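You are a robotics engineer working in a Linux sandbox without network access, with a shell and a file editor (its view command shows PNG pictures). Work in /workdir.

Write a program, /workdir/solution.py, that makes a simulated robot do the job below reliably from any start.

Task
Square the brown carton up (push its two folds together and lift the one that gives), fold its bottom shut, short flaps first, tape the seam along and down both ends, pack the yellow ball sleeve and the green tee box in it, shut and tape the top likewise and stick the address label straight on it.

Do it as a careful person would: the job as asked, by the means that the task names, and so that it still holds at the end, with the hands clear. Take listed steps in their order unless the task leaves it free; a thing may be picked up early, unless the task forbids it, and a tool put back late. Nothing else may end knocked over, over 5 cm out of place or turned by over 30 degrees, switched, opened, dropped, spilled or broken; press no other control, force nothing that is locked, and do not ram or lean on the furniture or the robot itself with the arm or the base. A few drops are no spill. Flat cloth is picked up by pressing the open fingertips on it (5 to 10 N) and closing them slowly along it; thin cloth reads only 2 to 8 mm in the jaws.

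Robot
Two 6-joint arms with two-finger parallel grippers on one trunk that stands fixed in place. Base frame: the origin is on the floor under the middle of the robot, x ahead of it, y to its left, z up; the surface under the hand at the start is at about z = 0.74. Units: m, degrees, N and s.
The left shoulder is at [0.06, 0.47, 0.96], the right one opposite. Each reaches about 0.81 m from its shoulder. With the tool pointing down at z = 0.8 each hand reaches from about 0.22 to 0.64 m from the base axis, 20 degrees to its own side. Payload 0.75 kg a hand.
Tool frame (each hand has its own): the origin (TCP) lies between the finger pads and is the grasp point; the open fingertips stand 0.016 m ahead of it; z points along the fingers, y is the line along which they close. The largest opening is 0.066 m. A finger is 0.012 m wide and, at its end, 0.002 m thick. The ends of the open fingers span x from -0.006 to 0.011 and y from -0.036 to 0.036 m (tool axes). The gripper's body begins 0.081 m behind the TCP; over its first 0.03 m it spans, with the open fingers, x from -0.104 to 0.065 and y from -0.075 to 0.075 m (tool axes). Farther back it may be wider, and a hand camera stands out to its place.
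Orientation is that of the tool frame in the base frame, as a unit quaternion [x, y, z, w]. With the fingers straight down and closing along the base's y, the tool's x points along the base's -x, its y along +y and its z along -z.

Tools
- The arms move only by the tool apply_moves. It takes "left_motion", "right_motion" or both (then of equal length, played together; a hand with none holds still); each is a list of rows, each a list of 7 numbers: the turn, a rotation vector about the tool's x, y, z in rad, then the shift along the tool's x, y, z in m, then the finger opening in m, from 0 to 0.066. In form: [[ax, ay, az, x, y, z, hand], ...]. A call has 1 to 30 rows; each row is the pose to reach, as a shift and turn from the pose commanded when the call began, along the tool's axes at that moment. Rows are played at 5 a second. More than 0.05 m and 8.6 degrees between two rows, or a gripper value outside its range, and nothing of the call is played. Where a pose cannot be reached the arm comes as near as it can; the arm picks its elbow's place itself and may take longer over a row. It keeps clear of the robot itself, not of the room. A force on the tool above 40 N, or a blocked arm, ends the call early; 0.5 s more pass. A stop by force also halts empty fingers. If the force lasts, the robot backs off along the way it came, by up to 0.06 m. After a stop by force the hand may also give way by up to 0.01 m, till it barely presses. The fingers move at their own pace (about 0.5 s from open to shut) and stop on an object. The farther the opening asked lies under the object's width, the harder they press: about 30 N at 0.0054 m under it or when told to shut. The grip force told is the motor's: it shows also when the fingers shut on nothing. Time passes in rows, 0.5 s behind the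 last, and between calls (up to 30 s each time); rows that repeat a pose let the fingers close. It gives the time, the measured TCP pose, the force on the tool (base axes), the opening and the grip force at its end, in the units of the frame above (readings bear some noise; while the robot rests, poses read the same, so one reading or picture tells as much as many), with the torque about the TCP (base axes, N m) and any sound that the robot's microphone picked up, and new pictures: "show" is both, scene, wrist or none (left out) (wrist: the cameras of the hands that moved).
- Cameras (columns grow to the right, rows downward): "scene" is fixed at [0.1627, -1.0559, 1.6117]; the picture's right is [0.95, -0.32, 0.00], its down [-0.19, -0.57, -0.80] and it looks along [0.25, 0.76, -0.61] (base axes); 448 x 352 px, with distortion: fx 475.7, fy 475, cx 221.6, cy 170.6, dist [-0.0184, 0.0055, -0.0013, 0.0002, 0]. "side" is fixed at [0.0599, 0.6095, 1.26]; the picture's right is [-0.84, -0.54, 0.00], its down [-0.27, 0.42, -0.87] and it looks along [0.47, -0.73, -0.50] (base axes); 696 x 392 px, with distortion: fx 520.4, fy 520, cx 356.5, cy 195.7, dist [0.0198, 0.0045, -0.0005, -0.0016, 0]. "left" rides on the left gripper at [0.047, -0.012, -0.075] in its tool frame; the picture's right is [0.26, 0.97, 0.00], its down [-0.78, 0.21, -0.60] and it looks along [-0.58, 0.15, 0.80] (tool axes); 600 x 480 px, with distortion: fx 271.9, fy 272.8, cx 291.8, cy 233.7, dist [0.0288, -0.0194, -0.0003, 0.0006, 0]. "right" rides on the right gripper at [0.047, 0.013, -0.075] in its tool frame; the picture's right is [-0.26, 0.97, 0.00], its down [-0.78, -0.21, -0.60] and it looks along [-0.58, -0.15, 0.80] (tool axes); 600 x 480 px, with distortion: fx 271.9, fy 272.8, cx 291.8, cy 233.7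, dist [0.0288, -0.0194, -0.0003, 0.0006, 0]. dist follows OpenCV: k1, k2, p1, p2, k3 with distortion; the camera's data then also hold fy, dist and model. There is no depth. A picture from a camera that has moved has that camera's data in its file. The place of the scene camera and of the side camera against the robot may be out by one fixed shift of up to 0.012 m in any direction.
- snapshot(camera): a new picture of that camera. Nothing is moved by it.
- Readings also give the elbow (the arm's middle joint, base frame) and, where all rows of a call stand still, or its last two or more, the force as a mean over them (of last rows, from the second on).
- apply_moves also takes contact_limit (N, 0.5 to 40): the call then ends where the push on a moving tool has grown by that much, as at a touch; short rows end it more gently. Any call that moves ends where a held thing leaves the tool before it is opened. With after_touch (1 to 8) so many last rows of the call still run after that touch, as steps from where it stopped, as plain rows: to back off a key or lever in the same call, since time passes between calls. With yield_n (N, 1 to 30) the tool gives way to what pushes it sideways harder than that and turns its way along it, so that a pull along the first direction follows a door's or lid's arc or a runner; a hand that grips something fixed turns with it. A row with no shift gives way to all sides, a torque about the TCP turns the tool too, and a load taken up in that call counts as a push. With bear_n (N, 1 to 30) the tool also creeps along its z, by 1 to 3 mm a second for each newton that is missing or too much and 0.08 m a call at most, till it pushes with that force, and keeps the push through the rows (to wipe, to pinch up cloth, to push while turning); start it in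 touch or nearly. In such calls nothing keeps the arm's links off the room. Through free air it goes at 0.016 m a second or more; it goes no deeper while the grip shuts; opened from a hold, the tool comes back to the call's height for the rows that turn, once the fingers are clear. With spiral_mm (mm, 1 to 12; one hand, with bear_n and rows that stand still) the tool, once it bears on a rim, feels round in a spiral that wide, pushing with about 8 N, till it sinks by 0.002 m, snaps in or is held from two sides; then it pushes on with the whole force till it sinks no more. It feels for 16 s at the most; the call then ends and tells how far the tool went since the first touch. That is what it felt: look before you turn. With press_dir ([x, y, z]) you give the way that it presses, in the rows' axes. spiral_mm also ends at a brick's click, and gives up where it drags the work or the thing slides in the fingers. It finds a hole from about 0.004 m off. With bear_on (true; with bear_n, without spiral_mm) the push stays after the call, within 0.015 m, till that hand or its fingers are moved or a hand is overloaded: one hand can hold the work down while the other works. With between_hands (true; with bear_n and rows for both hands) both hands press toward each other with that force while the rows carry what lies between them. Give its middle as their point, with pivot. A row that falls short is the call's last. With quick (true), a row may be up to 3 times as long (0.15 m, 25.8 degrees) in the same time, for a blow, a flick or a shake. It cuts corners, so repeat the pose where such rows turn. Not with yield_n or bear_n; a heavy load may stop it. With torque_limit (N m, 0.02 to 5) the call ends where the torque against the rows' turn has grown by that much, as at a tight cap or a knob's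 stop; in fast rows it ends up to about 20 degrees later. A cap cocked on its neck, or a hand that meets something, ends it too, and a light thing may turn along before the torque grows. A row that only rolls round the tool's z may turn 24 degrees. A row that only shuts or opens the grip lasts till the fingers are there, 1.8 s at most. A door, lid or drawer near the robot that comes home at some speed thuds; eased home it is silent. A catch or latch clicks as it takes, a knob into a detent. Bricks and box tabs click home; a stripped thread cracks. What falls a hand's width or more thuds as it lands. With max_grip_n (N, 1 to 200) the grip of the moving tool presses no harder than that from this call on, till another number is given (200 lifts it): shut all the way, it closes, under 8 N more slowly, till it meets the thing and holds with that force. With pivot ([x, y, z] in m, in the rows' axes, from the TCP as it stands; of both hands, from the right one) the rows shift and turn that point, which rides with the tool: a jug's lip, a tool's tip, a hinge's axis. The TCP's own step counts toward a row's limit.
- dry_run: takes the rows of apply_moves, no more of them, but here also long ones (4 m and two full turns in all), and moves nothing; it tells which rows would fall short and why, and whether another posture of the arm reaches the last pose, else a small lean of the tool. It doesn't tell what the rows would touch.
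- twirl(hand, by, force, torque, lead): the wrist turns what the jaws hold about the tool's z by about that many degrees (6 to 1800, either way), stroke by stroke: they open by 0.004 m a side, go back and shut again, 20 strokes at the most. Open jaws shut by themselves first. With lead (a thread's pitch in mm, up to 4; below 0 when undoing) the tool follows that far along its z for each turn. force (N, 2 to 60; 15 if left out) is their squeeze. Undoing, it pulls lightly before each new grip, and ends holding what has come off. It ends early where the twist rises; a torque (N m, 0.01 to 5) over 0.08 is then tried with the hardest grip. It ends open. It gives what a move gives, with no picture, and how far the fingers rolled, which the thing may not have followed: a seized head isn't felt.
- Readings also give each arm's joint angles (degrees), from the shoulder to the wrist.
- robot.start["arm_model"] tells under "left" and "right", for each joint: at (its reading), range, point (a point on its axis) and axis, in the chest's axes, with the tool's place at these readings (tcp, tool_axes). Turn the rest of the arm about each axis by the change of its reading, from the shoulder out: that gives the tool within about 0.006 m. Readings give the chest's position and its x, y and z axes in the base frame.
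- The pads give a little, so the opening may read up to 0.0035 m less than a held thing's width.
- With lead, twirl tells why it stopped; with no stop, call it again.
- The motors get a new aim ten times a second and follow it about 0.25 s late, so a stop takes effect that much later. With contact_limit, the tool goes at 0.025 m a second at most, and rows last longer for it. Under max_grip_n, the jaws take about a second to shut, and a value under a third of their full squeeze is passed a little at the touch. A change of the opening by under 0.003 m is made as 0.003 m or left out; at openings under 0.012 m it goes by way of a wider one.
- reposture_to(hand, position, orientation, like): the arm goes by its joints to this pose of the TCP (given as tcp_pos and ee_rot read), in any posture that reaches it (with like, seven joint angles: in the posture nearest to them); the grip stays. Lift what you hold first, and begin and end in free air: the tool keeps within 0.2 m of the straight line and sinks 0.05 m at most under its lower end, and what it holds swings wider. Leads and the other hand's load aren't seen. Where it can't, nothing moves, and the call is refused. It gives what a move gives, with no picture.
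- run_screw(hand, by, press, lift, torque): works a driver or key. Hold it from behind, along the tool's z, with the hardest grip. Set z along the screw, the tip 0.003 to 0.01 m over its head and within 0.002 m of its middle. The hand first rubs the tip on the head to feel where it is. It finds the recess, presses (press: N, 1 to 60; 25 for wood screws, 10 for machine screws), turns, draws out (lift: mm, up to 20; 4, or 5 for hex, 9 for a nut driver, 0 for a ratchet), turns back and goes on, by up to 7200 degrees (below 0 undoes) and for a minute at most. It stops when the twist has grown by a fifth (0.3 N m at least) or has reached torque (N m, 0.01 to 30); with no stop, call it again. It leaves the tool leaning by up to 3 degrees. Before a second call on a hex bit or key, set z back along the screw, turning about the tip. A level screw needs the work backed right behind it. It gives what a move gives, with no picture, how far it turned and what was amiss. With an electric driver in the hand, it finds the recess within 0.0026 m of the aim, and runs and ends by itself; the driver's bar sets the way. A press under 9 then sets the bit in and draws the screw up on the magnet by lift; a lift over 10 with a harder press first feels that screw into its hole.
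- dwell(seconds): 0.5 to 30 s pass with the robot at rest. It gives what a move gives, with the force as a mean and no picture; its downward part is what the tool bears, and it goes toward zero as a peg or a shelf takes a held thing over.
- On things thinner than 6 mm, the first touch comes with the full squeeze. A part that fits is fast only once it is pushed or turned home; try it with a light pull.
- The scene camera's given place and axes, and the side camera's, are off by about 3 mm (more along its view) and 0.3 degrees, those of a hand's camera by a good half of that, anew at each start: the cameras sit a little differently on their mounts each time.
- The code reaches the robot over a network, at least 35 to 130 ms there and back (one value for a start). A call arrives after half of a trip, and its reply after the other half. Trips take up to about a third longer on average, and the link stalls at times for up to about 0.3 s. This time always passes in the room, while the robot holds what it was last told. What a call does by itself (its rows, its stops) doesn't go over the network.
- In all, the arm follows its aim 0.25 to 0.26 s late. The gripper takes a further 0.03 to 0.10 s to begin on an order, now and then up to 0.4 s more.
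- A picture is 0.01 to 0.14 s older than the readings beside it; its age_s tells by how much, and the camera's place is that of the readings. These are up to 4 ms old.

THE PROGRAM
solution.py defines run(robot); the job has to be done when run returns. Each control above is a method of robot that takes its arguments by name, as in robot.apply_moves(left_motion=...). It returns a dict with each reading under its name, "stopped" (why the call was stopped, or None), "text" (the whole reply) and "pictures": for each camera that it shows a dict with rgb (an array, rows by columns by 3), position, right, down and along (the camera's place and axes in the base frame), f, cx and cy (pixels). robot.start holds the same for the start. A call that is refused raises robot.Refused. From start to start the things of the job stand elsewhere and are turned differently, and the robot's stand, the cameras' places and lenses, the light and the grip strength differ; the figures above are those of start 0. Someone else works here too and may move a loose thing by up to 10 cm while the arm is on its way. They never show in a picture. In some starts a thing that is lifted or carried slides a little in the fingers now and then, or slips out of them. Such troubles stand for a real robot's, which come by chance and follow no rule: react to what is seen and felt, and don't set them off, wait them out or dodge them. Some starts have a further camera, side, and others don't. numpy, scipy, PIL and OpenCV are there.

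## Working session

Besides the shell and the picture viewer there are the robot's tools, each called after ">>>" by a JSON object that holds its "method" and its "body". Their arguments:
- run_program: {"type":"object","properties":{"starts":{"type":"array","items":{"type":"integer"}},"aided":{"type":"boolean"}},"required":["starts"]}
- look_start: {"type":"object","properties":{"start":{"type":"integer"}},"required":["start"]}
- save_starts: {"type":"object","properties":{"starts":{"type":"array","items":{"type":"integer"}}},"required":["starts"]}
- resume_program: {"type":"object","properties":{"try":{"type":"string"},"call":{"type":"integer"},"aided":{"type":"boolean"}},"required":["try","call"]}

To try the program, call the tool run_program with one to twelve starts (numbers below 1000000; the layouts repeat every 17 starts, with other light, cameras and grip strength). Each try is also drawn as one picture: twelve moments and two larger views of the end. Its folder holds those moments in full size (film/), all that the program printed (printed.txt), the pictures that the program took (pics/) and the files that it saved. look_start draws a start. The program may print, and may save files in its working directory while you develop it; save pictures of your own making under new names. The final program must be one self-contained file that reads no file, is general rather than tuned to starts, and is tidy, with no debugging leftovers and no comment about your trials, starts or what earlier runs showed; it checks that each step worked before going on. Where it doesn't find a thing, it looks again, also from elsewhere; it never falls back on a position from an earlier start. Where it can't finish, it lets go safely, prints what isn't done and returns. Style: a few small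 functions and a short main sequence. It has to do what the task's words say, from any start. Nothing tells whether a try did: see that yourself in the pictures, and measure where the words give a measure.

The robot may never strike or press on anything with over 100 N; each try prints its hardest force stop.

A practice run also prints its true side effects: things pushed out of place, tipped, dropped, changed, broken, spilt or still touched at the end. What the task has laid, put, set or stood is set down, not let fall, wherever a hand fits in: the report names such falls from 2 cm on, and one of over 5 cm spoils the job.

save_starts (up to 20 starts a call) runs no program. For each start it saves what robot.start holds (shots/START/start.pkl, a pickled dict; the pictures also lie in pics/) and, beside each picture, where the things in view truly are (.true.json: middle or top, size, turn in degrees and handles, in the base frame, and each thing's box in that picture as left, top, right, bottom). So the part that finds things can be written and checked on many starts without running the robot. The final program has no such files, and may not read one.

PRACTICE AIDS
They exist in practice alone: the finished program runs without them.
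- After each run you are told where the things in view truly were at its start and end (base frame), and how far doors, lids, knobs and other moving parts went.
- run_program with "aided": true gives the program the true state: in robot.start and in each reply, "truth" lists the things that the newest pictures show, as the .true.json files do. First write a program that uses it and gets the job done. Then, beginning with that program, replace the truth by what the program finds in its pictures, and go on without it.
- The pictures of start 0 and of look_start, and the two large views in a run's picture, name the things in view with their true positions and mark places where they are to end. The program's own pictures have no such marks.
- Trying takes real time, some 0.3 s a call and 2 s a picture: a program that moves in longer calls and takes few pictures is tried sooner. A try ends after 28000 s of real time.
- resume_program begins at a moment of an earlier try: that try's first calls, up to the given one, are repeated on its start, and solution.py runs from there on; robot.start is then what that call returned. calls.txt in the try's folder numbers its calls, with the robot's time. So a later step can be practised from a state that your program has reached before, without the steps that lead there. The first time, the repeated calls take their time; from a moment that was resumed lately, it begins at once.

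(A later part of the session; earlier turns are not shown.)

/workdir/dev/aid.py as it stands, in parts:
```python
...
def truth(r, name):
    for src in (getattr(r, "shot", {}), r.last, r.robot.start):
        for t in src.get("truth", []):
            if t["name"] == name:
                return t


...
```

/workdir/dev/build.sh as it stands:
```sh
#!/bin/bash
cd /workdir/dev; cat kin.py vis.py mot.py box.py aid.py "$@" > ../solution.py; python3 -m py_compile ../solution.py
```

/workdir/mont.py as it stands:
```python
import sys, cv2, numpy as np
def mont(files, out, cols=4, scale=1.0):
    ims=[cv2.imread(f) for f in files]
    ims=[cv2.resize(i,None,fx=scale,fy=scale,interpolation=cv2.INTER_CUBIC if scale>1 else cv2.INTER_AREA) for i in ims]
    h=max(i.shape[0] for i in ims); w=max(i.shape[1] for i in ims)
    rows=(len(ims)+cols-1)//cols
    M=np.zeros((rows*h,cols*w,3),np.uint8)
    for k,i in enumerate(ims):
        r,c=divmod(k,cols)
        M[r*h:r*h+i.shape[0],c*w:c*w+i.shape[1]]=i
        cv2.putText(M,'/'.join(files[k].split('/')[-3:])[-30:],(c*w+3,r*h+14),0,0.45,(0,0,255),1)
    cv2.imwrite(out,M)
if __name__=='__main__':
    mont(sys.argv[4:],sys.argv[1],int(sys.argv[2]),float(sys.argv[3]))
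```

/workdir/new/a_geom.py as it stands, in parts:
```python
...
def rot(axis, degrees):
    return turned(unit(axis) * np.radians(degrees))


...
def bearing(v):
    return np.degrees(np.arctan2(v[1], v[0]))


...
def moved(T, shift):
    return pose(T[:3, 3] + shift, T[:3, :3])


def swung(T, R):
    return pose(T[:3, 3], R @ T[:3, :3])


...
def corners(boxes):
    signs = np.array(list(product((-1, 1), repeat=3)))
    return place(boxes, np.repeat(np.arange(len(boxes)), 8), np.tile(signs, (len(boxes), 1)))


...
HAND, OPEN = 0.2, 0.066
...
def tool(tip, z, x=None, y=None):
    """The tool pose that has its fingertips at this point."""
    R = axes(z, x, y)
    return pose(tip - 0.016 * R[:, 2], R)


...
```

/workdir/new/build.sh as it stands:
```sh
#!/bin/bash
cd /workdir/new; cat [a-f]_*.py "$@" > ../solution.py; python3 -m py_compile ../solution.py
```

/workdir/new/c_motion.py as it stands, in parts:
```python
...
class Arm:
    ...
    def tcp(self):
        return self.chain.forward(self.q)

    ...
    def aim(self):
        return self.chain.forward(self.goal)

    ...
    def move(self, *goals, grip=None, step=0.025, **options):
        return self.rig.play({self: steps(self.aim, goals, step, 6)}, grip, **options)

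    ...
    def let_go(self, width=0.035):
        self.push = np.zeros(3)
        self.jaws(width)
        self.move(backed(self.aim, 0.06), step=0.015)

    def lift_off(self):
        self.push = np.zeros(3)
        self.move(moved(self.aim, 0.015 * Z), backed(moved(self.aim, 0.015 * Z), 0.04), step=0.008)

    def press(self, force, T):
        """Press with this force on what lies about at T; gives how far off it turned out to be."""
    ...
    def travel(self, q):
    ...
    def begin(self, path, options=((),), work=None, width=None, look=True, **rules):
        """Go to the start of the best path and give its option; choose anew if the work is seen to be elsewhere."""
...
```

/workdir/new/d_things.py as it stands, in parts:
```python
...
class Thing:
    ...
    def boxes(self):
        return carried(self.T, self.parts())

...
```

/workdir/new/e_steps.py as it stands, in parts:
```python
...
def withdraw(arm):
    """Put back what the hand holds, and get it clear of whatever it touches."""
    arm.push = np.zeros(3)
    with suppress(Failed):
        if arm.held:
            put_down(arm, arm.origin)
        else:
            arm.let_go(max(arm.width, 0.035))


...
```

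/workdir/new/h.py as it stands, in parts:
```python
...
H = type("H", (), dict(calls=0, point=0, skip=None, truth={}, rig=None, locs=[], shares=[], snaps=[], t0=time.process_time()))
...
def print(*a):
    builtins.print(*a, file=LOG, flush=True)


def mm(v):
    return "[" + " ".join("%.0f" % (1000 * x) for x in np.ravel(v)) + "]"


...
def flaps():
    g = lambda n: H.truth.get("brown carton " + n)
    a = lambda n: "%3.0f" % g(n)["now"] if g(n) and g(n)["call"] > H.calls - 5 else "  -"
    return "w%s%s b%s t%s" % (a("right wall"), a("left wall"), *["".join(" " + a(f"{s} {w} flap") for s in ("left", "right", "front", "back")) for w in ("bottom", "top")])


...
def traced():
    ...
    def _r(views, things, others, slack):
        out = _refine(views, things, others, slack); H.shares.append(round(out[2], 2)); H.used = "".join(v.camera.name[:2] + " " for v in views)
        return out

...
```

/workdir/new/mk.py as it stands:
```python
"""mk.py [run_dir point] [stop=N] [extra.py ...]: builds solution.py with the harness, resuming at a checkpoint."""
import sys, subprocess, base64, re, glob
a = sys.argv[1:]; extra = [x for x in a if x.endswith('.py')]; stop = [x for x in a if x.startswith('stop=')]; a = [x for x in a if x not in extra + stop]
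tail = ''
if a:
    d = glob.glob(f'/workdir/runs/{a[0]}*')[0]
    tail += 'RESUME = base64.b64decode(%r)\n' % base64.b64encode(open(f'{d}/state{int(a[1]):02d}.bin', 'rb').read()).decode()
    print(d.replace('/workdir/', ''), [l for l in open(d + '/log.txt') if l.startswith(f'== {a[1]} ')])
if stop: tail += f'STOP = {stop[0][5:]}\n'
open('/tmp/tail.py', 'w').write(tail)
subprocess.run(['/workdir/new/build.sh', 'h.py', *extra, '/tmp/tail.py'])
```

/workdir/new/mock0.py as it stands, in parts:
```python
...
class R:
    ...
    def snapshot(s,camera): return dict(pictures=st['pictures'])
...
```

>>> {"method": "run_program", "body": {"starts": [13], "aided": true}}

```text
start 13: the program ran to its end; ended at 264 s after 192 calls; force stops 0; side effects: none; picture: runs/073_start13/film.png
truly, at the start (base frame, m): brown carton middle [0.48, -0.225, 0.742], turned -90.0 degrees; yellow ball sleeve middle [0.494, 0.112, 0.763], turned -171.0 degrees; brown carton inside top [0.435, -0.225, 0.818], turned -90.0 degrees; green tee box middle [0.455, -0.009, 0.755], turned 73.0 degrees; address label middle [0.601, 0.03, 0.815], turned -90.0 degrees; brown carton back bottom flap middle [0.391, -0.375, 0.751], turned to 0.0 degrees (shut 90.0, open 0.0); brown carton front bottom flap middle [0.391, -0.225, 0.742], turned to 0.0 degrees (shut 90.0, open 0.0); brown carton left bottom flap middle [0.395, -0.195, 0.748], turned to 0.0 degrees (shut 90.0, open 0.0); brown carton right bottom flap middle [0.395, -0.405, 0.744], turned to -0.0 degrees (shut 90.0, open 0.0); brown carton back wall middle [0.48, -0.375, 0.751], turned to 178.0 degrees (shut 90.0, open 0.0); brown carton left wall middle [0.48, -0.195, 0.748], turned to 2.0 degrees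 (shut 90.0, open 0.0); brown carton right wall middle [0.48, -0.405, 0.744], turned to 2.0 degrees (shut 90.0, open 0.0); brown carton back top flap middle [0.569, -0.375, 0.751], turned to 0.0 degrees (shut 90.0, open 0.0); brown carton left top flap middle [0.565, -0.195, 0.748], turned to 0.0 degrees (shut 90.0, open 0.0); brown carton front top flap middle [0.569, -0.225, 0.742], turned to 0.0 degrees (shut 90.0, open 0.0); brown carton right top flap middle [0.565, -0.405, 0.744], turned to -0.0 degrees (shut 90.0, open 0.0)
truly, at the end (base frame, m): brown carton middle [0.442, -0.073, 0.742], turned -117.0 degrees; yellow ball sleeve middle [0.512, 0.251, 0.763], turned 90.0 degrees; brown carton inside top [0.402, -0.053, 0.818], turned -117.0 degrees; green tee box middle [0.6, 0.311, 0.755], turned 180.0 degrees; address label middle [0.601, 0.03, 0.815], turned -90.0 degrees; brown carton left wall middle [0.456, -0.046, 0.748], turned to 2.0 degrees (shut 90.0, open 0.0); brown carton front bottom flap middle [0.363, -0.033, 0.742], turned to 0.0 degrees (shut 90.0, open 0.0); brown carton left bottom flap middle [0.38, -0.008, 0.748], turned to 0.0 degrees (shut 90.0, open 0.0); brown carton back wall middle [0.375, -0.207, 0.751], turned to 178.0 degrees (shut 90.0, open 0.0); brown carton back bottom flap middle [0.296, -0.167, 0.751], turned to 0.0 degrees (shut 90.0, open 0.0); brown carton front top flap middle [0.522, -0.113, 0.742], turned to 0.0 degrees (shut 90.0, open 0.0); brown carton right wall middle [0.361, -0.234, 0.744], turned to 2.0 degrees (shut 90.0, open 0.0); brown carton left top flap middle [0.532, -0.084, 0.748], turned to -0.2 degrees (shut 90.0, open 0.0); brown carton right bottom flap middle [0.286, -0.196, 0.744], turned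 to -0.0 degrees (shut 90.0, open 0.0); brown carton back top flap middle [0.454, -0.247, 0.751], turned to 0.0 degrees (shut 90.0, open 0.0); brown carton right top flap middle [0.437, -0.272, 0.744], turned to -0.0 degrees (shut 90.0, open 0.0)
truly, parts that move: brown carton back bottom flap turns from 90 (shut) to 0 (open) degrees: 0 at the start, 0 to 0 on the way, 0 at the end; brown carton front bottom flap turns from 90 (shut) to 0 (open) degrees: 0 at the start, 0 to 0 on the way, 0 at the end; brown carton left bottom flap turns from 90 (shut) to 0 (open) degrees: 0 at the start, 0 to 0 on the way, 0 at the end; brown carton right bottom flap turns from 90 (shut) to 0 (open) degrees: -0 at the start, -0 to -0 on the way, -0 at the end; brown carton back wall turns from 90 (shut) to 0 (open) degrees: 178 at the start, 178 to 178 on the way, 178 at the end; brown carton left wall turns from 90 (shut) to 0 (open) degrees: 2 at the start, 2 to 2 on the way, 2 at the end; brown carton right wall turns from 90 (shut) to 0 (open) degrees: 2 at the start, 2 to 2 on the way, 2 at the end; brown carton back top flap turns from 90 (shut) to 0 (open) degrees: 0 at the start, 0 to 0 on the way, 0 at the end
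```

```bash
cd /workdir; cut -c1-230 runs/073*/log.txt
```

```text
edges 0.306 0.348 clutter ['[760 -540 0 980 -80 1040]'] [np.float64(0.07), np.float64(0.93), np.float64(0.15), np.float64(0.88), np.float64(0.13), np.float64(0.89), np.float64(0.08), np.float64(0.98), np.float64(0.18), np.float64(
   carton [484 -302 746] 90 err [4 -2 -0] -0 w  2 
   ball sleeve [500 112 763] -171 err [6 0 0] -0 tilt 0
   tee box [460 -9 755] -107 err [5 0 0] 0 tilt 0
   label feeder [605 29 815] -0 err [4 -1 0] -0 tilt 0
   tape gun [527 -627 769] 10 err [3 -1 0] 0 tilt 0
== 1 clear the bench #108 t=150 cpu=38
== 2 park ball sleeve #109 t=167 cpu=54
  #113 see park/pick ball sleeve 1.0 le si d=2 [-0 0 1] [0 0 0] [500 111] -172  err [6 -1 0] -1 tilt 0
  l park/pick cost 0.11 [0.0, 15.0, 180.0, 0.02] [ 43  43  66 -13  64  53]
  #116 grasp l park/pick w=45.0 f=13
  l park/put_down cost 0.06 [] [ 19  35  81  18  63 -83]
  #127 see clear_bench/park ball sleeve 1.0 le si d=2 [-0 0 1] [0 0 0] [519 251] 90  err [7 -0 0] 0 tilt 0
== 3 park tee box #128 t=192 cpu=59
   why: 4 of 14 options have postures
   why: 0.94 [0.0, -45.0, 180.0, 0.02] body ball sleeve 5 body label feeder -1 body furniture0 4 front tee box 8 front furniture0 3
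   why: 0.96 [0.0, 45.0, 0.0, 0.02] body label feeder -1 front tee box 8 front furniture0 3
   why: 0.96 [0.0, 30.0, 0.0, 0.02] body label feeder 8 front tee box 8 front furniture0 5
  #135 see park/pick tee box 0.99 sc ri le si d=2 [-1 1 2] [1 -1 1] [460 -10] -108  err [5 -1 0] -1 tilt 0
  l park/pick cost 1.36 [0.0, 30.0, 0.0, 0.02] [ 40  56  49  31  67 -81]
  #138 grasp l park/pick w=48.6 f=13
  l park/put_down cost 0.03 [] [ 19  35  88 -20  32  31]
  #150 see clear_bench/park tee box 0.99 le si d=4 [-0 1 2] [0 0 0] [607 313] -0  err [8 -0 0] -0 tilt 0
  #154 see park/pick tee box 0.94 le si d=1 [-0 1 2] [0 0 0] [608 313] -0  err [9 -0 0] -0 tilt 0
  l park/pick cost 0.09 [0.0, 15.0, 0.0, 0.02] [17 42 73 -5 53 16]
  #157 grasp l park/pick w=48.6 f=14
  l park/put_down cost 0.01 [] [17 42 72 -5 55 16]
  #166 see clear_bench/park tee box 0.92 le si d=2 [-0 1 3] [0 0 0] [609 311] -0  err [9 0 0] -0 tilt 0
places [410 -40] [410 30] [400 -95] 90 [519 251] 90 [609 311] -0
== 4 square carton #168 t=242 cpu=69
  #175 see square/slide carton 0.97 sc ri le si d=0 [-0 -1 1] [0 1 -0] [484 -302] 90 sk 2 [0 0 0 0] err [4 -2 -0] -0 w  2  2 b   0  -0   0   0 t   0  -0   0   0
  r square/slide cost 0.05 [10, -1] [ 19  29  98  10  50 -77]
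  #177 press r square/slide [0 0 1] [-3. -2. 19.]
  #183 see square/slide carton 0.15 0.93 sc ri si d=145 [0 0 0] [0 0 -1] [413 -140] 63 sk 2 [0 0 0 0] err [5 -0 -0] 0 w  2  2 b   0  -0   0   0 t  -0  -0   0   0
  r square/slide cost 0.13 [10, 1] [ 43  30  96   2  44 158]
Beginning a step anew, as the right arm finds no way.
FAILED #185     reply = getattr(self.robot, name)(**k)
           ~~~~~~~~~~~~^^
Refused: 0.0661 is not a number from 0 to 0.066

end w  2  2 b   0  -0   0   0 t  -0  -0   0   0
```

```bash
cd /workdir; ls runs/073*/pics | tail -12; ls runs/073*/film; sed -n 175,186p runs/073*/calls.txt | cut -c1-250; python3 mont.py v/a.png 3 0.8 $(ls runs/073*/pics/*.png | tail -7 | head -3) $(ls runs/073*/film/*.png | tail -5| head -3)
```

```text
210_right.json
210_right.png
211_side.json
211_side.png
216_scene.json
216_scene.png
217_right.json
217_right.png
218_left.json
218_left.png
219_side.json
219_side.png
00_0s.png
01_17s.png
02_34s.png
03_52s.png
04_70s.png
05_87s.png
06_112s.png
07_167s.png
08_198s.png
09_233s.png
10_258s.png
11_264s.png
175 245.6 s snapshot
176 247.2 s apply_moves
177 250.2 s apply_moves
178 255.3 s apply_moves
179 257.3 s apply_moves
180 258.3 s dwell
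181 258.4 s snapshot
182 258.5 s snapshot
183 258.5 s snapshot
184 262.2 s apply_moves
185 263.7 s apply_moves
186 263.8 s snapshot
```

View /workdir/v/a.png

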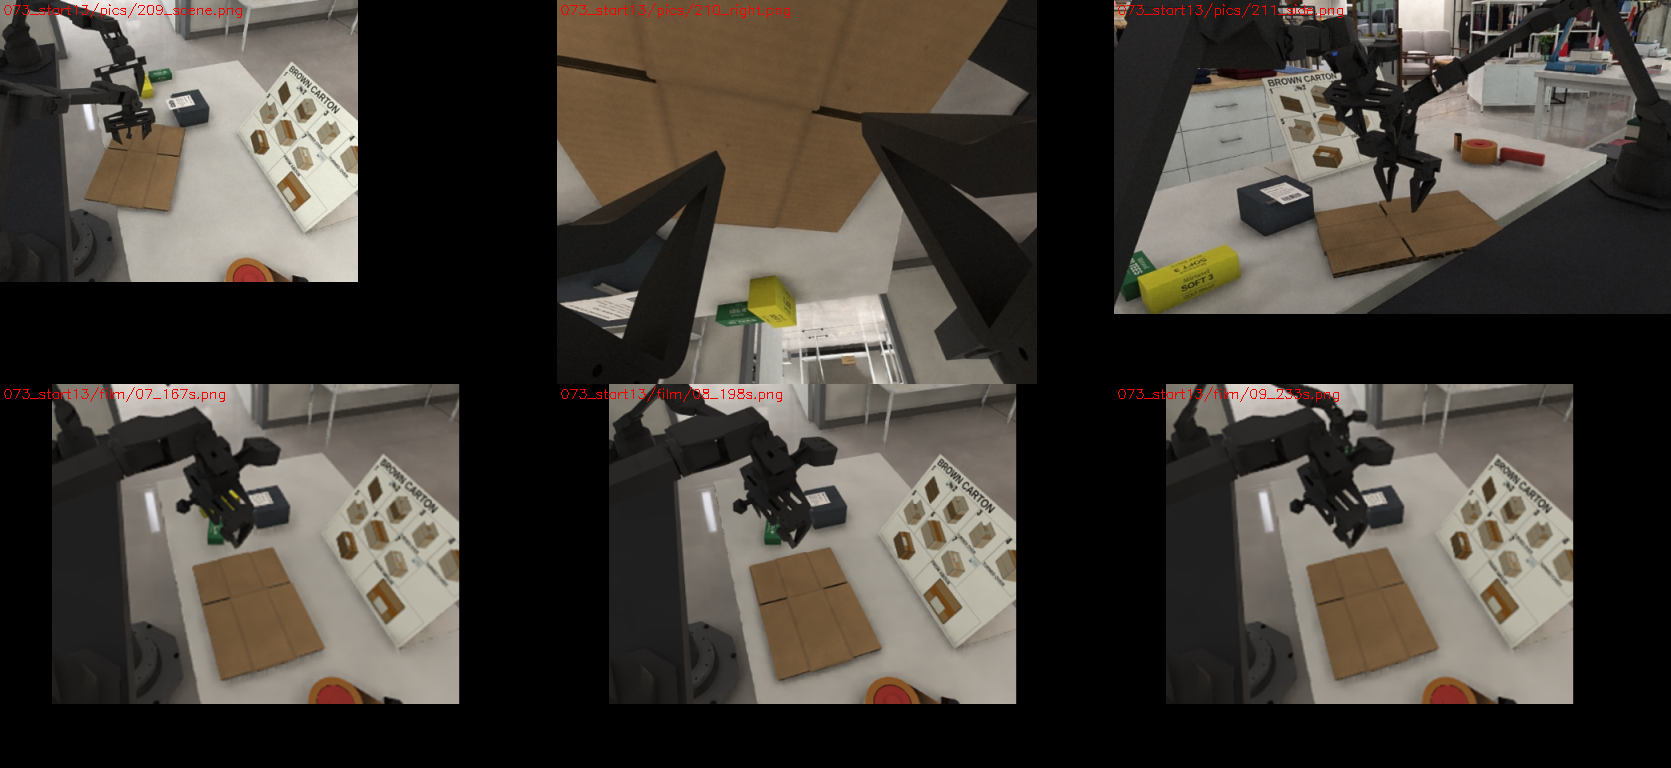

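```bash
cd /workdir/new; python3 - <<'E'
s = open('h.py').read()
s = s.replace('''            reply = getattr(self.robot, name)(**k)
''', '''            try: reply = getattr(self.robot, name)(**k)
            except self.Refused as e:
                print("  #%d REFUSED" % H.calls, name, str(e)[:200]); raise
''')
s = s.replace("H.shares.append(round(out[2], 2))", "H.shares.append(round(float(out[2]), 2))")
open('h.py','w').write(s)
s = open('e_steps.py').read()
s = s.replace("arm.let_go(max(arm.width, 0.035))", "arm.let_go(np.clip(arm.width, 0.035, OPEN))")
open('e_steps.py','w').write(s)
E
cat > x2.py <<'E'


def tr(rig, what):
    rig.robot.snapshot(camera="scene"); t = H.truth["brown carton"]; a = rig.right
    print(what, "carton", mm(t["centre"][:2]), t["yaw"], flaps()[:8], "tcp", mm(a.tcp[:3, 3]), "%.1f" % bearing(a.tcp[:3, 1]), "slope %.1f" % np.degrees(a.tcp[2, 1]), "aim", mm(a.aim[:3, 3]), np.round(rig.last["right_wrist_force"]))


def patch(rig):
    arm, c = rig.right, rig.carton
    top = np.r_[c.T[:2, 3], corners(c.boxes())[:, 2].max()] + 0.04 * Y
    T = tool(top, -Z, x=-Y)
    arm.begin(lambda: [moved(T, 0.05 * Z), T], [()], c, OPEN)
    tr(rig, "above")
    T = moved(T, arm.press(-8 * Z, T)); tr(rig, "pressed")
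    for d, a in ((-0.03 * X, 0), (-0.03 * X, 0), (0.05 * Y, 0), (0.05 * Y, 0), (0 * Y, 15), (0 * Y, 15), (-0.05 * Y, -15), (-0.05 * Y, -15), (0.05 * Y, 0)):
        T = swung(moved(T, d), rot(Z, a)); arm.move(T, step=0.01); tr(rig, "%s %d" % (mm(d), a))
    arm.push = -16 * Z
    for d, a in ((0 * Y, 0), (0 * Y, 15), (0 * Y, 15), (-0.05 * Y, -15), (0.05 * Y, -15)):
        T = swung(moved(T, d), rot(Z, a)); arm.move(T, step=0.01); tr(rig, "16: %s %d" % (mm(d), a))
    arm.lift_off()
    arm.travel(np.radians([43, 30, 96, 2, 44, 158]))
    raise KeyboardInterrupt
E
python3 mk.py 073 4 x2.py
```

```text
runs/073_start13 ['== 4 square carton #168 t=242 cpu=69\n']
```

>>> {"method": "resume_program", "body": {"try": "runs/073_start13", "call": 168, "aided": true}}

```text
start 13: the program ran to its end; ended at 279 s after 48 calls; force stops 0; side effects: none; picture: runs/074_start13/film.png
truly, at the start (base frame, m): brown carton middle [0.48, -0.225, 0.742], turned -90.0 degrees; yellow ball sleeve middle [0.494, 0.112, 0.763], turned -171.0 degrees; brown carton inside top [0.435, -0.225, 0.818], turned -90.0 degrees; green tee box middle [0.455, -0.009, 0.755], turned 73.0 degrees; address label middle [0.601, 0.03, 0.815], turned -90.0 degrees; brown carton back bottom flap middle [0.391, -0.375, 0.751], turned to 0.0 degrees (shut 90.0, open 0.0); brown carton front bottom flap middle [0.391, -0.225, 0.742], turned to 0.0 degrees (shut 90.0, open 0.0); brown carton left bottom flap middle [0.395, -0.195, 0.748], turned to 0.0 degrees (shut 90.0, open 0.0); brown carton right bottom flap middle [0.395, -0.405, 0.744], turned to -0.0 degrees (shut 90.0, open 0.0); brown carton back wall middle [0.48, -0.375, 0.751], turned to 178.0 degrees (shut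 90.0, open 0.0); brown carton left wall middle [0.48, -0.195, 0.748], turned to 2.0 degrees (shut 90.0, open 0.0); brown carton right wall middle [0.48, -0.405, 0.744], turned to 2.0 degrees (shut 90.0, open 0.0); brown carton back top flap middle [0.569, -0.375, 0.751], turned to 0.0 degrees (shut 90.0, open 0.0); brown carton left top flap middle [0.565, -0.195, 0.748], turned to 0.0 degrees (shut 90.0, open 0.0); brown carton front top flap middle [0.569, -0.225, 0.742], turned to 0.0 degrees (shut 90.0, open 0.0); brown carton right top flap middle [0.565, -0.405, 0.744], turned to -0.0 degrees (shut 90.0, open 0.0)
truly, at the end (base frame, m): brown carton middle [0.445, -0.168, 0.742], turned -95.0 degrees; yellow ball sleeve middle [0.512, 0.251, 0.763], turned 90.0 degrees; brown carton inside top [0.4, -0.164, 0.818], turned -95.0 degrees; green tee box middle [0.6, 0.311, 0.755], turned 180.0 degrees; address label middle [0.601, 0.03, 0.815], turned -90.0 degrees; brown carton left wall middle [0.448, -0.138, 0.748], turned to 2.0 degrees (shut 90.0, open 0.0); brown carton left bottom flap middle [0.363, -0.131, 0.748], turned to 0.3 degrees (shut 90.0, open 0.0); brown carton front bottom flap middle [0.356, -0.16, 0.742], turned to 0.0 degrees (shut 90.0, open 0.0); brown carton left top flap middle [0.532, -0.146, 0.748], turned to 0.0 degrees (shut 90.0, open 0.0); brown carton front top flap middle [0.533, -0.177, 0.742], turned to 0.0 degrees (shut 90.0, open 0.0); brown carton back wall middle [0.431, -0.318, 0.751], turned to 178.0 degrees (shut 90.0, open 0.0); brown carton back bottom flap middle [0.343, -0.31, 0.751], turned to 0.5 degrees (shut 90.0, open 0.0); brown carton right wall middle [0.428, -0.348, 0.744], turned to 2.0 degrees (shut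 90.0, open 0.0); brown carton right bottom flap middle [0.344, -0.34, 0.744], turned to -0.0 degrees (shut 90.0, open 0.0); brown carton back top flap middle [0.519, -0.326, 0.751], turned to 0.0 degrees (shut 90.0, open 0.0); brown carton right top flap middle [0.513, -0.356, 0.744], turned to -0.0 degrees (shut 90.0, open 0.0)
truly, parts that move: brown carton back bottom flap turns from 90 (shut) to 0 (open) degrees: 0 at the start, 0 to 0.5 on the way, 0.5 at the end; brown carton front bottom flap turns from 90 (shut) to 0 (open) degrees: 0 at the start, 0 to 0 on the way, 0 at the end; brown carton left bottom flap turns from 90 (shut) to 0 (open) degrees: 0 at the start, 0 to 0.4 on the way, 0.3 at the end; brown carton right bottom flap turns from 90 (shut) to 0 (open) degrees: -0 at the start, -0.1 to -0 on the way, -0 at the end; brown carton back wall turns from 90 (shut) to 0 (open) degrees: 178 at the start, 178 to 178 on the way, 178 at the end; brown carton left wall turns from 90 (shut) to 0 (open) degrees: 2 at the start, 2 to 2 on the way, 2 at the end; brown carton right wall turns from 90 (shut) to 0 (open) degrees: 2 at the start, 2 to 2 on the way, 2 at the end; brown carton back top flap turns from 90 (shut) to 0 (open) degrees: 0 at the start, 0 to 0 on the way, 0 at the end
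```

```bash
cd /workdir; cut -c1-230 runs/074*/log.txt
```

```text
  #175 see checkpoint/patch carton 0.97 sc ri le si d=1 [-0 1 0] [1 -1 -1] [484 -303] 90 sk 2 [0 0 0 0] err [4 -3 -0] -0 w  2  2 b   0  -0   0   0 t   0  -0   0   0
  r checkpoint/patch cost 0.03 [] [ 28  33  90  -2  57 -61]
above carton [480 -225] -90.0 w  2  2  tcp [486 -261 818] -179.6 slope -0.5 aim [484 -262 817] [-1. -2. -0.]
  #178 press r checkpoint/patch [0 0 -0] [-2. -1. 16.]
pressed carton [480 -225] -90.0 w  2  2  tcp [482 -263 767] -179.8 slope 0.2 aim [484 -262 767] [-2. -1. 16.]
[-30 -0 -0] 0 carton [460 -226] -89.0 w  2  2  tcp [458 -266 768] 179.8 slope -0.6 aim [454 -262 767] [8. 1. 4.]
[-30 -0 -0] 0 carton [434 -225] -88.0 w  2  2  tcp [428 -266 767] 179.9 slope -0.3 aim [424 -262 767] [5. 2. 3.]
[0 50 0] 0 carton [438 -187] -89.0 w  2  2  tcp [431 -225 767] 179.2 slope -0.0 aim [424 -212 767] [-3. -7. 11.]
[0 50 0] 0 carton [440 -141] -90.0 w  2  2  tcp [432 -175 767] 179.4 slope -0.0 aim [424 -162 767] [-3. -7. 12.]
[0 0 0] 15 carton [440 -141] -90.0 w  2  2  tcp [428 -166 767] -165.5 slope 0.0 aim [424 -162 767] [ 0. -2.  9.]
[0 0 0] 15 carton [440 -141] -90.0 w  2  2  tcp [423 -159 768] -150.0 slope -0.2 aim [424 -162 767] [-1.  1. 10.]
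[-0 -50 -0] -15 carton [435 -172] -87.0 w  2  2  tcp [421 -206 768] -164.5 slope -0.1 aim [424 -212 767] [3. 5. 4.]
[-0 -50 -0] -15 carton [436 -213] -86.0 w  2  2  tcp [421 -257 767] -179.8 slope -0.2 aim [424 -262 767] [3. 4. 3.]
[0 50 0] 0 carton [443 -178] -87.0 w  2  2  tcp [429 -221 767] 179.6 slope 0.0 aim [424 -212 767] [-4. -7. 11.]
16: [0 0 0] 0 carton [443 -178] -87.0 w  2  2  tcp [429 -221 767] 179.1 slope -0.0 aim [424 -212 767] [-5. -7. 20.]
16: [0 0 0] 15 carton [444 -175] -87.0 w  2  2  tcp [431 -223 767] -169.1 slope 0.2 aim [424 -212 767] [-3. -8. 19.]
16: [0 0 0] 15 carton [445 -171] -86.0 w  2  2  tcp [434 -226 767] -153.6 slope 0.2 aim [424 -212 767] [-1. -6. 18.]
16: [-0 -50 -0] -15 carton [433 -195] -88.0 w  2  2  tcp [421 -255 767] -164.4 slope -0.0 aim [424 -262 767] [4. 6. 8.]
16: [0 50 0] -15 carton [449 -172] -96.0 w  2  2  tcp [431 -226 767] -179.4 slope 0.1 aim [424 -212 767] [-3. -8. 20.]
end w  2  2 b   0  -0   0   0 t   0  -0   0   0
```

```bash
cd /workdir/new; python3 mk.py stop=1
```

```text
(no output)
```

>>> {"method": "run_program", "body": {"starts": [0,1,2,3,6,7,8,10,11,12,14,15], "aided": true}}

```text
start 0: the program ran to its end; ended at 151 s after 112 calls; force stops 0; side effects: none; picture: runs/075_start0/film.png
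truly, at the start (base frame, m): brown carton middle [0.458, -0.162, 0.742], turned -77.0 degrees; yellow ball sleeve middle [0.391, 0.181, 0.763], turned 102.0 degrees; brown carton inside top [0.414, -0.171, 0.818], turned -77.0 degrees; green tee box middle [0.393, 0.055, 0.755], turned 9.0 degrees; address label middle [0.525, 0.099, 0.815], turned -116.0 degrees; brown carton left bottom flap middle [0.368, -0.151, 0.748], turned to 0.0 degrees (shut 90.0, open 0.0); brown carton front bottom flap middle [0.371, -0.181, 0.742], turned to 0.0 degrees (shut 90.0, open 0.0); brown carton left wall middle [0.451, -0.132, 0.748], turned to 2.0 degrees (shut 90.0, open 0.0); brown carton back bottom flap middle [0.404, -0.327, 0.751], turned to 0.0 degrees (shut 90.0, open 0.0); brown carton back wall middle [0.491, -0.308, 0.751], turned to 178.0 degrees (shut 90.0, open 0.0); brown carton right bottom flap middle [0.415, -0.356, 0.744], turned to -0.0 degrees (shut 90.0, open 0.0); brown carton left top flap middle [0.534, -0.113, 0.748], turned to 0.0 degrees (shut 90.0, open 0.0); brown carton right wall middle [0.497, -0.337, 0.744], turned to 2.0 degrees (shut 90.0, open 0.0); brown carton front top flap middle [0.544, -0.142, 0.742], turned to 0.0 degrees (shut 90.0, open 0.0); brown carton back top flap middle [0.577, -0.288, 0.751], turned to 0.0 degrees (shut 90.0, open 0.0); brown carton right top flap middle [0.58, -0.318, 0.744], turned to -0.0 degrees (shut 90.0, open 0.0)
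truly, at the end (base frame, m): brown carton middle [0.458, -0.162, 0.742], turned -77.0 degrees; yellow ball sleeve middle [0.391, 0.181, 0.763], turned 102.0 degrees; brown carton inside top [0.414, -0.171, 0.818], turned -77.0 degrees; green tee box middle [0.393, 0.055, 0.755], turned 9.0 degrees; address label middle [0.525, 0.099, 0.815], turned -116.0 degrees; brown carton back bottom flap middle [0.404, -0.327, 0.751], turned to 0.0 degrees (shut 90.0, open 0.0); brown carton right bottom flap middle [0.415, -0.356, 0.744], turned to -0.0 degrees (shut 90.0, open 0.0); brown carton back wall middle [0.491, -0.308, 0.751], turned to 178.0 degrees (shut 90.0, open 0.0); brown carton right wall middle [0.497, -0.337, 0.744], turned to 2.0 degrees (shut 90.0, open 0.0); red tape gun middle [0.528, -0.494, 0.769], turned 0.0 degrees; brown carton back top flap middle [0.577, -0.288, 0.751], turned to 0.0 degrees (shut 90.0, open 0.0); brown carton right top flap middle [0.58, -0.318, 0.744], turned to -0.0 degrees (shut 90.0, open 0.0); brown carton front bottom flap middle [0.371, -0.181, 0.742], turned to 0.0 degrees (shut 90.0, open 0.0); brown carton left bottom flap middle [0.368, -0.151, 0.748], turned to 0.0 degrees (shut 90.0, open 0.0); brown carton left wall middle [0.451, -0.132, 0.748], turned to 2.0 degrees (shut 90.0, open 0.0); brown carton front top flap middle [0.544, -0.142, 0.742], turned to 0.0 degrees (shut 90.0, open 0.0)
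truly, parts that move: brown carton left bottom flap turns from 90 (shut) to 0 (open) degrees: 0 at the start, 0 to 0 on the way, 0 at the end; brown carton front bottom flap turns from 90 (shut) to 0 (open) degrees: 0 at the start, 0 to 0 on the way, 0 at the end; brown carton left wall turns from 90 (shut) to 0 (open) degrees: 2 at the start, 2 to 2 on the way, 2 at the end; brown carton back bottom flap turns from 90 (shut) to 0 (open) degrees: 0 at the start, 0 to 0 on the way, 0 at the end; brown carton back wall turns from 90 (shut) to 0 (open) degrees: 178 at the start, 178 to 178 on the way, 178 at the end; brown carton right bottom flap turns from 90 (shut) to 0 (open) degrees: -0 at the start, -0 to -0 on the way, -0 at the end; brown carton left top flap turns from 90 (shut) to 0 (open) degrees: 0 at the start, 0 to 0 on the way, 0 at the end; brown carton right wall turns from 90 (shut) to 0 (open) degrees: 2 at the start, 2 to 2 on the way, 2 at the end

start 1: the program ran to its end; ended at 155 s after 112 calls; force stops 0; side effects: none; picture: runs/075_start1/film.png
truly, at the start (base frame, m): brown carton middle [0.398, -0.217, 0.742], turned -58.0 degrees; yellow ball sleeve middle [0.407, 0.009, 0.763], turned 156.0 degrees; brown carton inside top [0.36, -0.241, 0.818], turned -58.0 degrees; green tee box middle [0.398, 0.155, 0.755], turned 121.0 degrees; address label middle [0.556, 0.024, 0.815], turned -75.0 degrees; brown carton back bottom flap middle [0.403, -0.391, 0.751], turned to 0.0 degrees (shut 90.0, open 0.0); brown carton front bottom flap middle [0.323, -0.265, 0.742], turned to 0.0 degrees (shut 90.0, open 0.0); brown carton left bottom flap middle [0.31, -0.237, 0.748], turned to 0.0 degrees (shut 90.0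, open 0.0); brown carton back wall middle [0.478, -0.344, 0.751], turned to 178.0 degrees (shut 90.0, open 0.0); brown carton right bottom flap middle [0.422, -0.415, 0.744], turned to -0.0 degrees (shut 90.0, open 0.0); brown carton left wall middle [0.382, -0.192, 0.748], turned to 2.0 degrees (shut 90.0, open 0.0); brown carton back top flap middle [0.553, -0.296, 0.751], turned to 0.0 degrees (shut 90.0, open 0.0); brown carton front top flap middle [0.473, -0.17, 0.742], turned to 0.0 degrees (shut 90.0, open 0.0); brown carton left top flap middle [0.453, -0.146, 0.748], turned to 0.0 degrees (shut 90.0, open 0.0); label feeder middle [0.59, 0.033, 0.777], turned -75.0 degrees; red tape gun middle [0.435, -0.581, 0.769], turned 14.0 degrees
truly, at the end (base frame, m): yellow ball sleeve middle [0.407, 0.009, 0.763], turned 156.0 degrees; brown carton inside top [0.36, -0.241, 0.818], turned -58.0 degrees; green tee box middle [0.398, 0.155, 0.755], turned 121.0 degrees; address label middle [0.556, 0.024, 0.815], turned -75.0 degrees; brown carton back bottom flap middle [0.403, -0.391, 0.751], turned to 0.0 degrees (shut 90.0, open 0.0); brown carton back wall middle [0.478, -0.344, 0.751], turned to 178.0 degrees (shut 90.0, open 0.0); brown carton right bottom flap middle [0.422, -0.415, 0.744], turned to -0.0 degrees (shut 90.0, open 0.0); brown carton back top flap middle [0.553, -0.296, 0.751], turned to 0.0 degrees (shut 90.0, open 0.0); brown carton front bottom flap middle [0.323, -0.265, 0.742], turned to 0.0 degrees (shut 90.0, open 0.0); red tape gun middle [0.435, -0.581, 0.769], turned 14.0 degrees; brown carton left bottom flap middle [0.31, -0.237, 0.748], turned to 0.0 degrees (shut 90.0, open 0.0); brown carton left wall middle [0.382, -0.192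, 0.748], turned to 2.0 degrees (shut 90.0, open 0.0); brown carton front top flap middle [0.473, -0.17, 0.742], turned to 0.0 degrees (shut 90.0, open 0.0); brown carton left top flap middle [0.453, -0.146, 0.748], turned to 0.0 degrees (shut 90.0, open 0.0)
truly, parts that move: brown carton back bottom flap turns from 90 (shut) to 0 (open) degrees: 0 at the start, 0 to 0 on the way, 0 at the end; brown carton front bottom flap turns from 90 (shut) to 0 (open) degrees: 0 at the start, 0 to 0 on the way, 0 at the end; brown carton left bottom flap turns from 90 (shut) to 0 (open) degrees: 0 at the start, 0 to 0 on the way, 0 at the end; brown carton back wall turns from 90 (shut) to 0 (open) degrees: 178 at the start, 178 to 178 on the way, 178 at the end; brown carton right bottom flap turns from 90 (shut) to 0 (open) degrees: -0 at the start, -0 to -0 on the way, -0 at the end; brown carton left wall turns from 90 (shut) to 0 (open) degrees: 2 at the start, 2 to 2 on the way, 2 at the end; brown carton back top flap turns from 90 (shut) to 0 (open) degrees: 0 at the start, 0 to 0 on the way, 0 at the end; brown carton front top flap turns from 90 (shut) to 0 (open) degrees: 0 at the start, 0 to 0 on the way, 0 at the end

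start 2: the program ran to its end; ended at 154 s after 112 calls; force stops 0; side effects: none; picture: runs/075_start2/film.png
truly, at the start (base frame, m): brown carton middle [0.462, -0.1, 0.742], turned -105.0 degrees; yellow ball sleeve middle [0.345, 0.113, 0.763], turned 105.0 degrees; brown carton inside top [0.419, -0.088, 0.818], turned -105.0 degrees; green tee box middle [0.462, 0.095, 0.755], turned 88.0 degrees; address label middle [0.522, 0.264, 0.815], turned -89.0 degrees; brown carton front bottom flap middle [0.376, -0.077, 0.742], turned to 0.0 degrees (shut 90.0, open 0.0); brown carton left bottom flap middle [0.388, -0.048, 0.748], turned to 0.0 degrees (shut 90.0, open 0.0); brown carton back bottom flap middle [0.337, -0.221, 0.751], turned to 0.0 degrees (shut 90.0, open 0.0); brown carton left wall middle [0.47, -0.071, 0.748], turned to 2.0 degrees (shut 90.0, open 0.0); brown carton right bottom flap middle [0.333, -0.251, 0.744], turned to -0.0 degrees (shut 90.0, open 0.0); brown carton back wall middle [0.423, -0.245, 0.751], turned to 178.0 degrees (shut 90.0, open 0.0); label feeder middle [0.558, 0.265, 0.777], turned -89.0 degrees; brown carton right wall middle [0.415, -0.274, 0.744], turned to 2.0 degrees (shut 90.0, open 0.0); brown carton left top flap middle [0.552, -0.093, 0.748], turned to 0.0 degrees (shut 90.0, open 0.0); brown carton front top flap middle [0.548, -0.123, 0.742], turned to 0.0 degrees (shut 90.0, open 0.0); brown carton back top flap middle [0.508, -0.268, 0.751], turned to 0.0 degrees (shut 90.0, open 0.0)
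truly, at the end (base frame, m): brown carton middle [0.462, -0.1, 0.742], turned -105.0 degrees; yellow ball sleeve middle [0.345, 0.113, 0.763], turned 105.0 degrees; brown carton inside top [0.419, -0.088, 0.818], turned -105.0 degrees; green tee box middle [0.462, 0.095, 0.755], turned 88.0 degrees; address label middle [0.522, 0.264, 0.815], turned -89.0 degrees; brown carton right wall middle [0.415, -0.274, 0.744], turned to 2.0 degrees (shut 90.0, open 0.0); brown carton back wall middle [0.423, -0.245, 0.751], turned to 178.0 degrees (shut 90.0, open 0.0); brown carton right top flap middle [0.497, -0.296, 0.744], turned to -0.0 degrees (shut 90.0, open 0.0); label feeder middle [0.558, 0.265, 0.777], turned -89.0 degrees; red tape gun middle [0.492, -0.525, 0.769], turned 5.0 degrees; brown carton back top flap middle [0.508, -0.268, 0.751], turned to 0.0 degrees (shut 90.0, open 0.0); brown carton right bottom flap middle [0.333, -0.251, 0.744], turned to -0.0 degrees (shut 90.0, open 0.0); brown carton back bottom flap middle [0.337, -0.221, 0.751], turned to 0.0 degrees (shut 90.0, open 0.0)
truly, parts that move: brown carton front bottom flap turns from 90 (shut) to 0 (open) degrees: 0 at the start, 0 to 0 on the way, 0 at the end; brown carton left bottom flap turns from 90 (shut) to 0 (open) degrees: 0 at the start, 0 to 0 on the way, 0 at the end; brown carton back bottom flap turns from 90 (shut) to 0 (open) degrees: 0 at the start, 0 to 0 on the way, 0 at the end; brown carton left wall turns from 90 (shut) to 0 (open) degrees: 2 at the start, 2 to 2 on the way, 2 at the end; brown carton right bottom flap turns from 90 (shut) to 0 (open) degrees: -0 at the start, -0 to -0 on the way, -0 at the end; brown carton back wall turns from 90 (shut) to 0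 (open) degrees: 178 at the start, 178 to 178 on the way, 178 at the end; brown carton right wall turns from 90 (shut) to 0 (open) degrees: 2 at the start, 2 to 2 on the way, 2 at the end; brown carton left top flap turns from 90 (shut) to 0 (open) degrees: 0 at the start, 0 to 0 on the way, 0 at the end

start 3: the program ran to its end; ended at 160 s after 112 calls; force stops 0; side effects: none; picture: runs/075_start3/film.png
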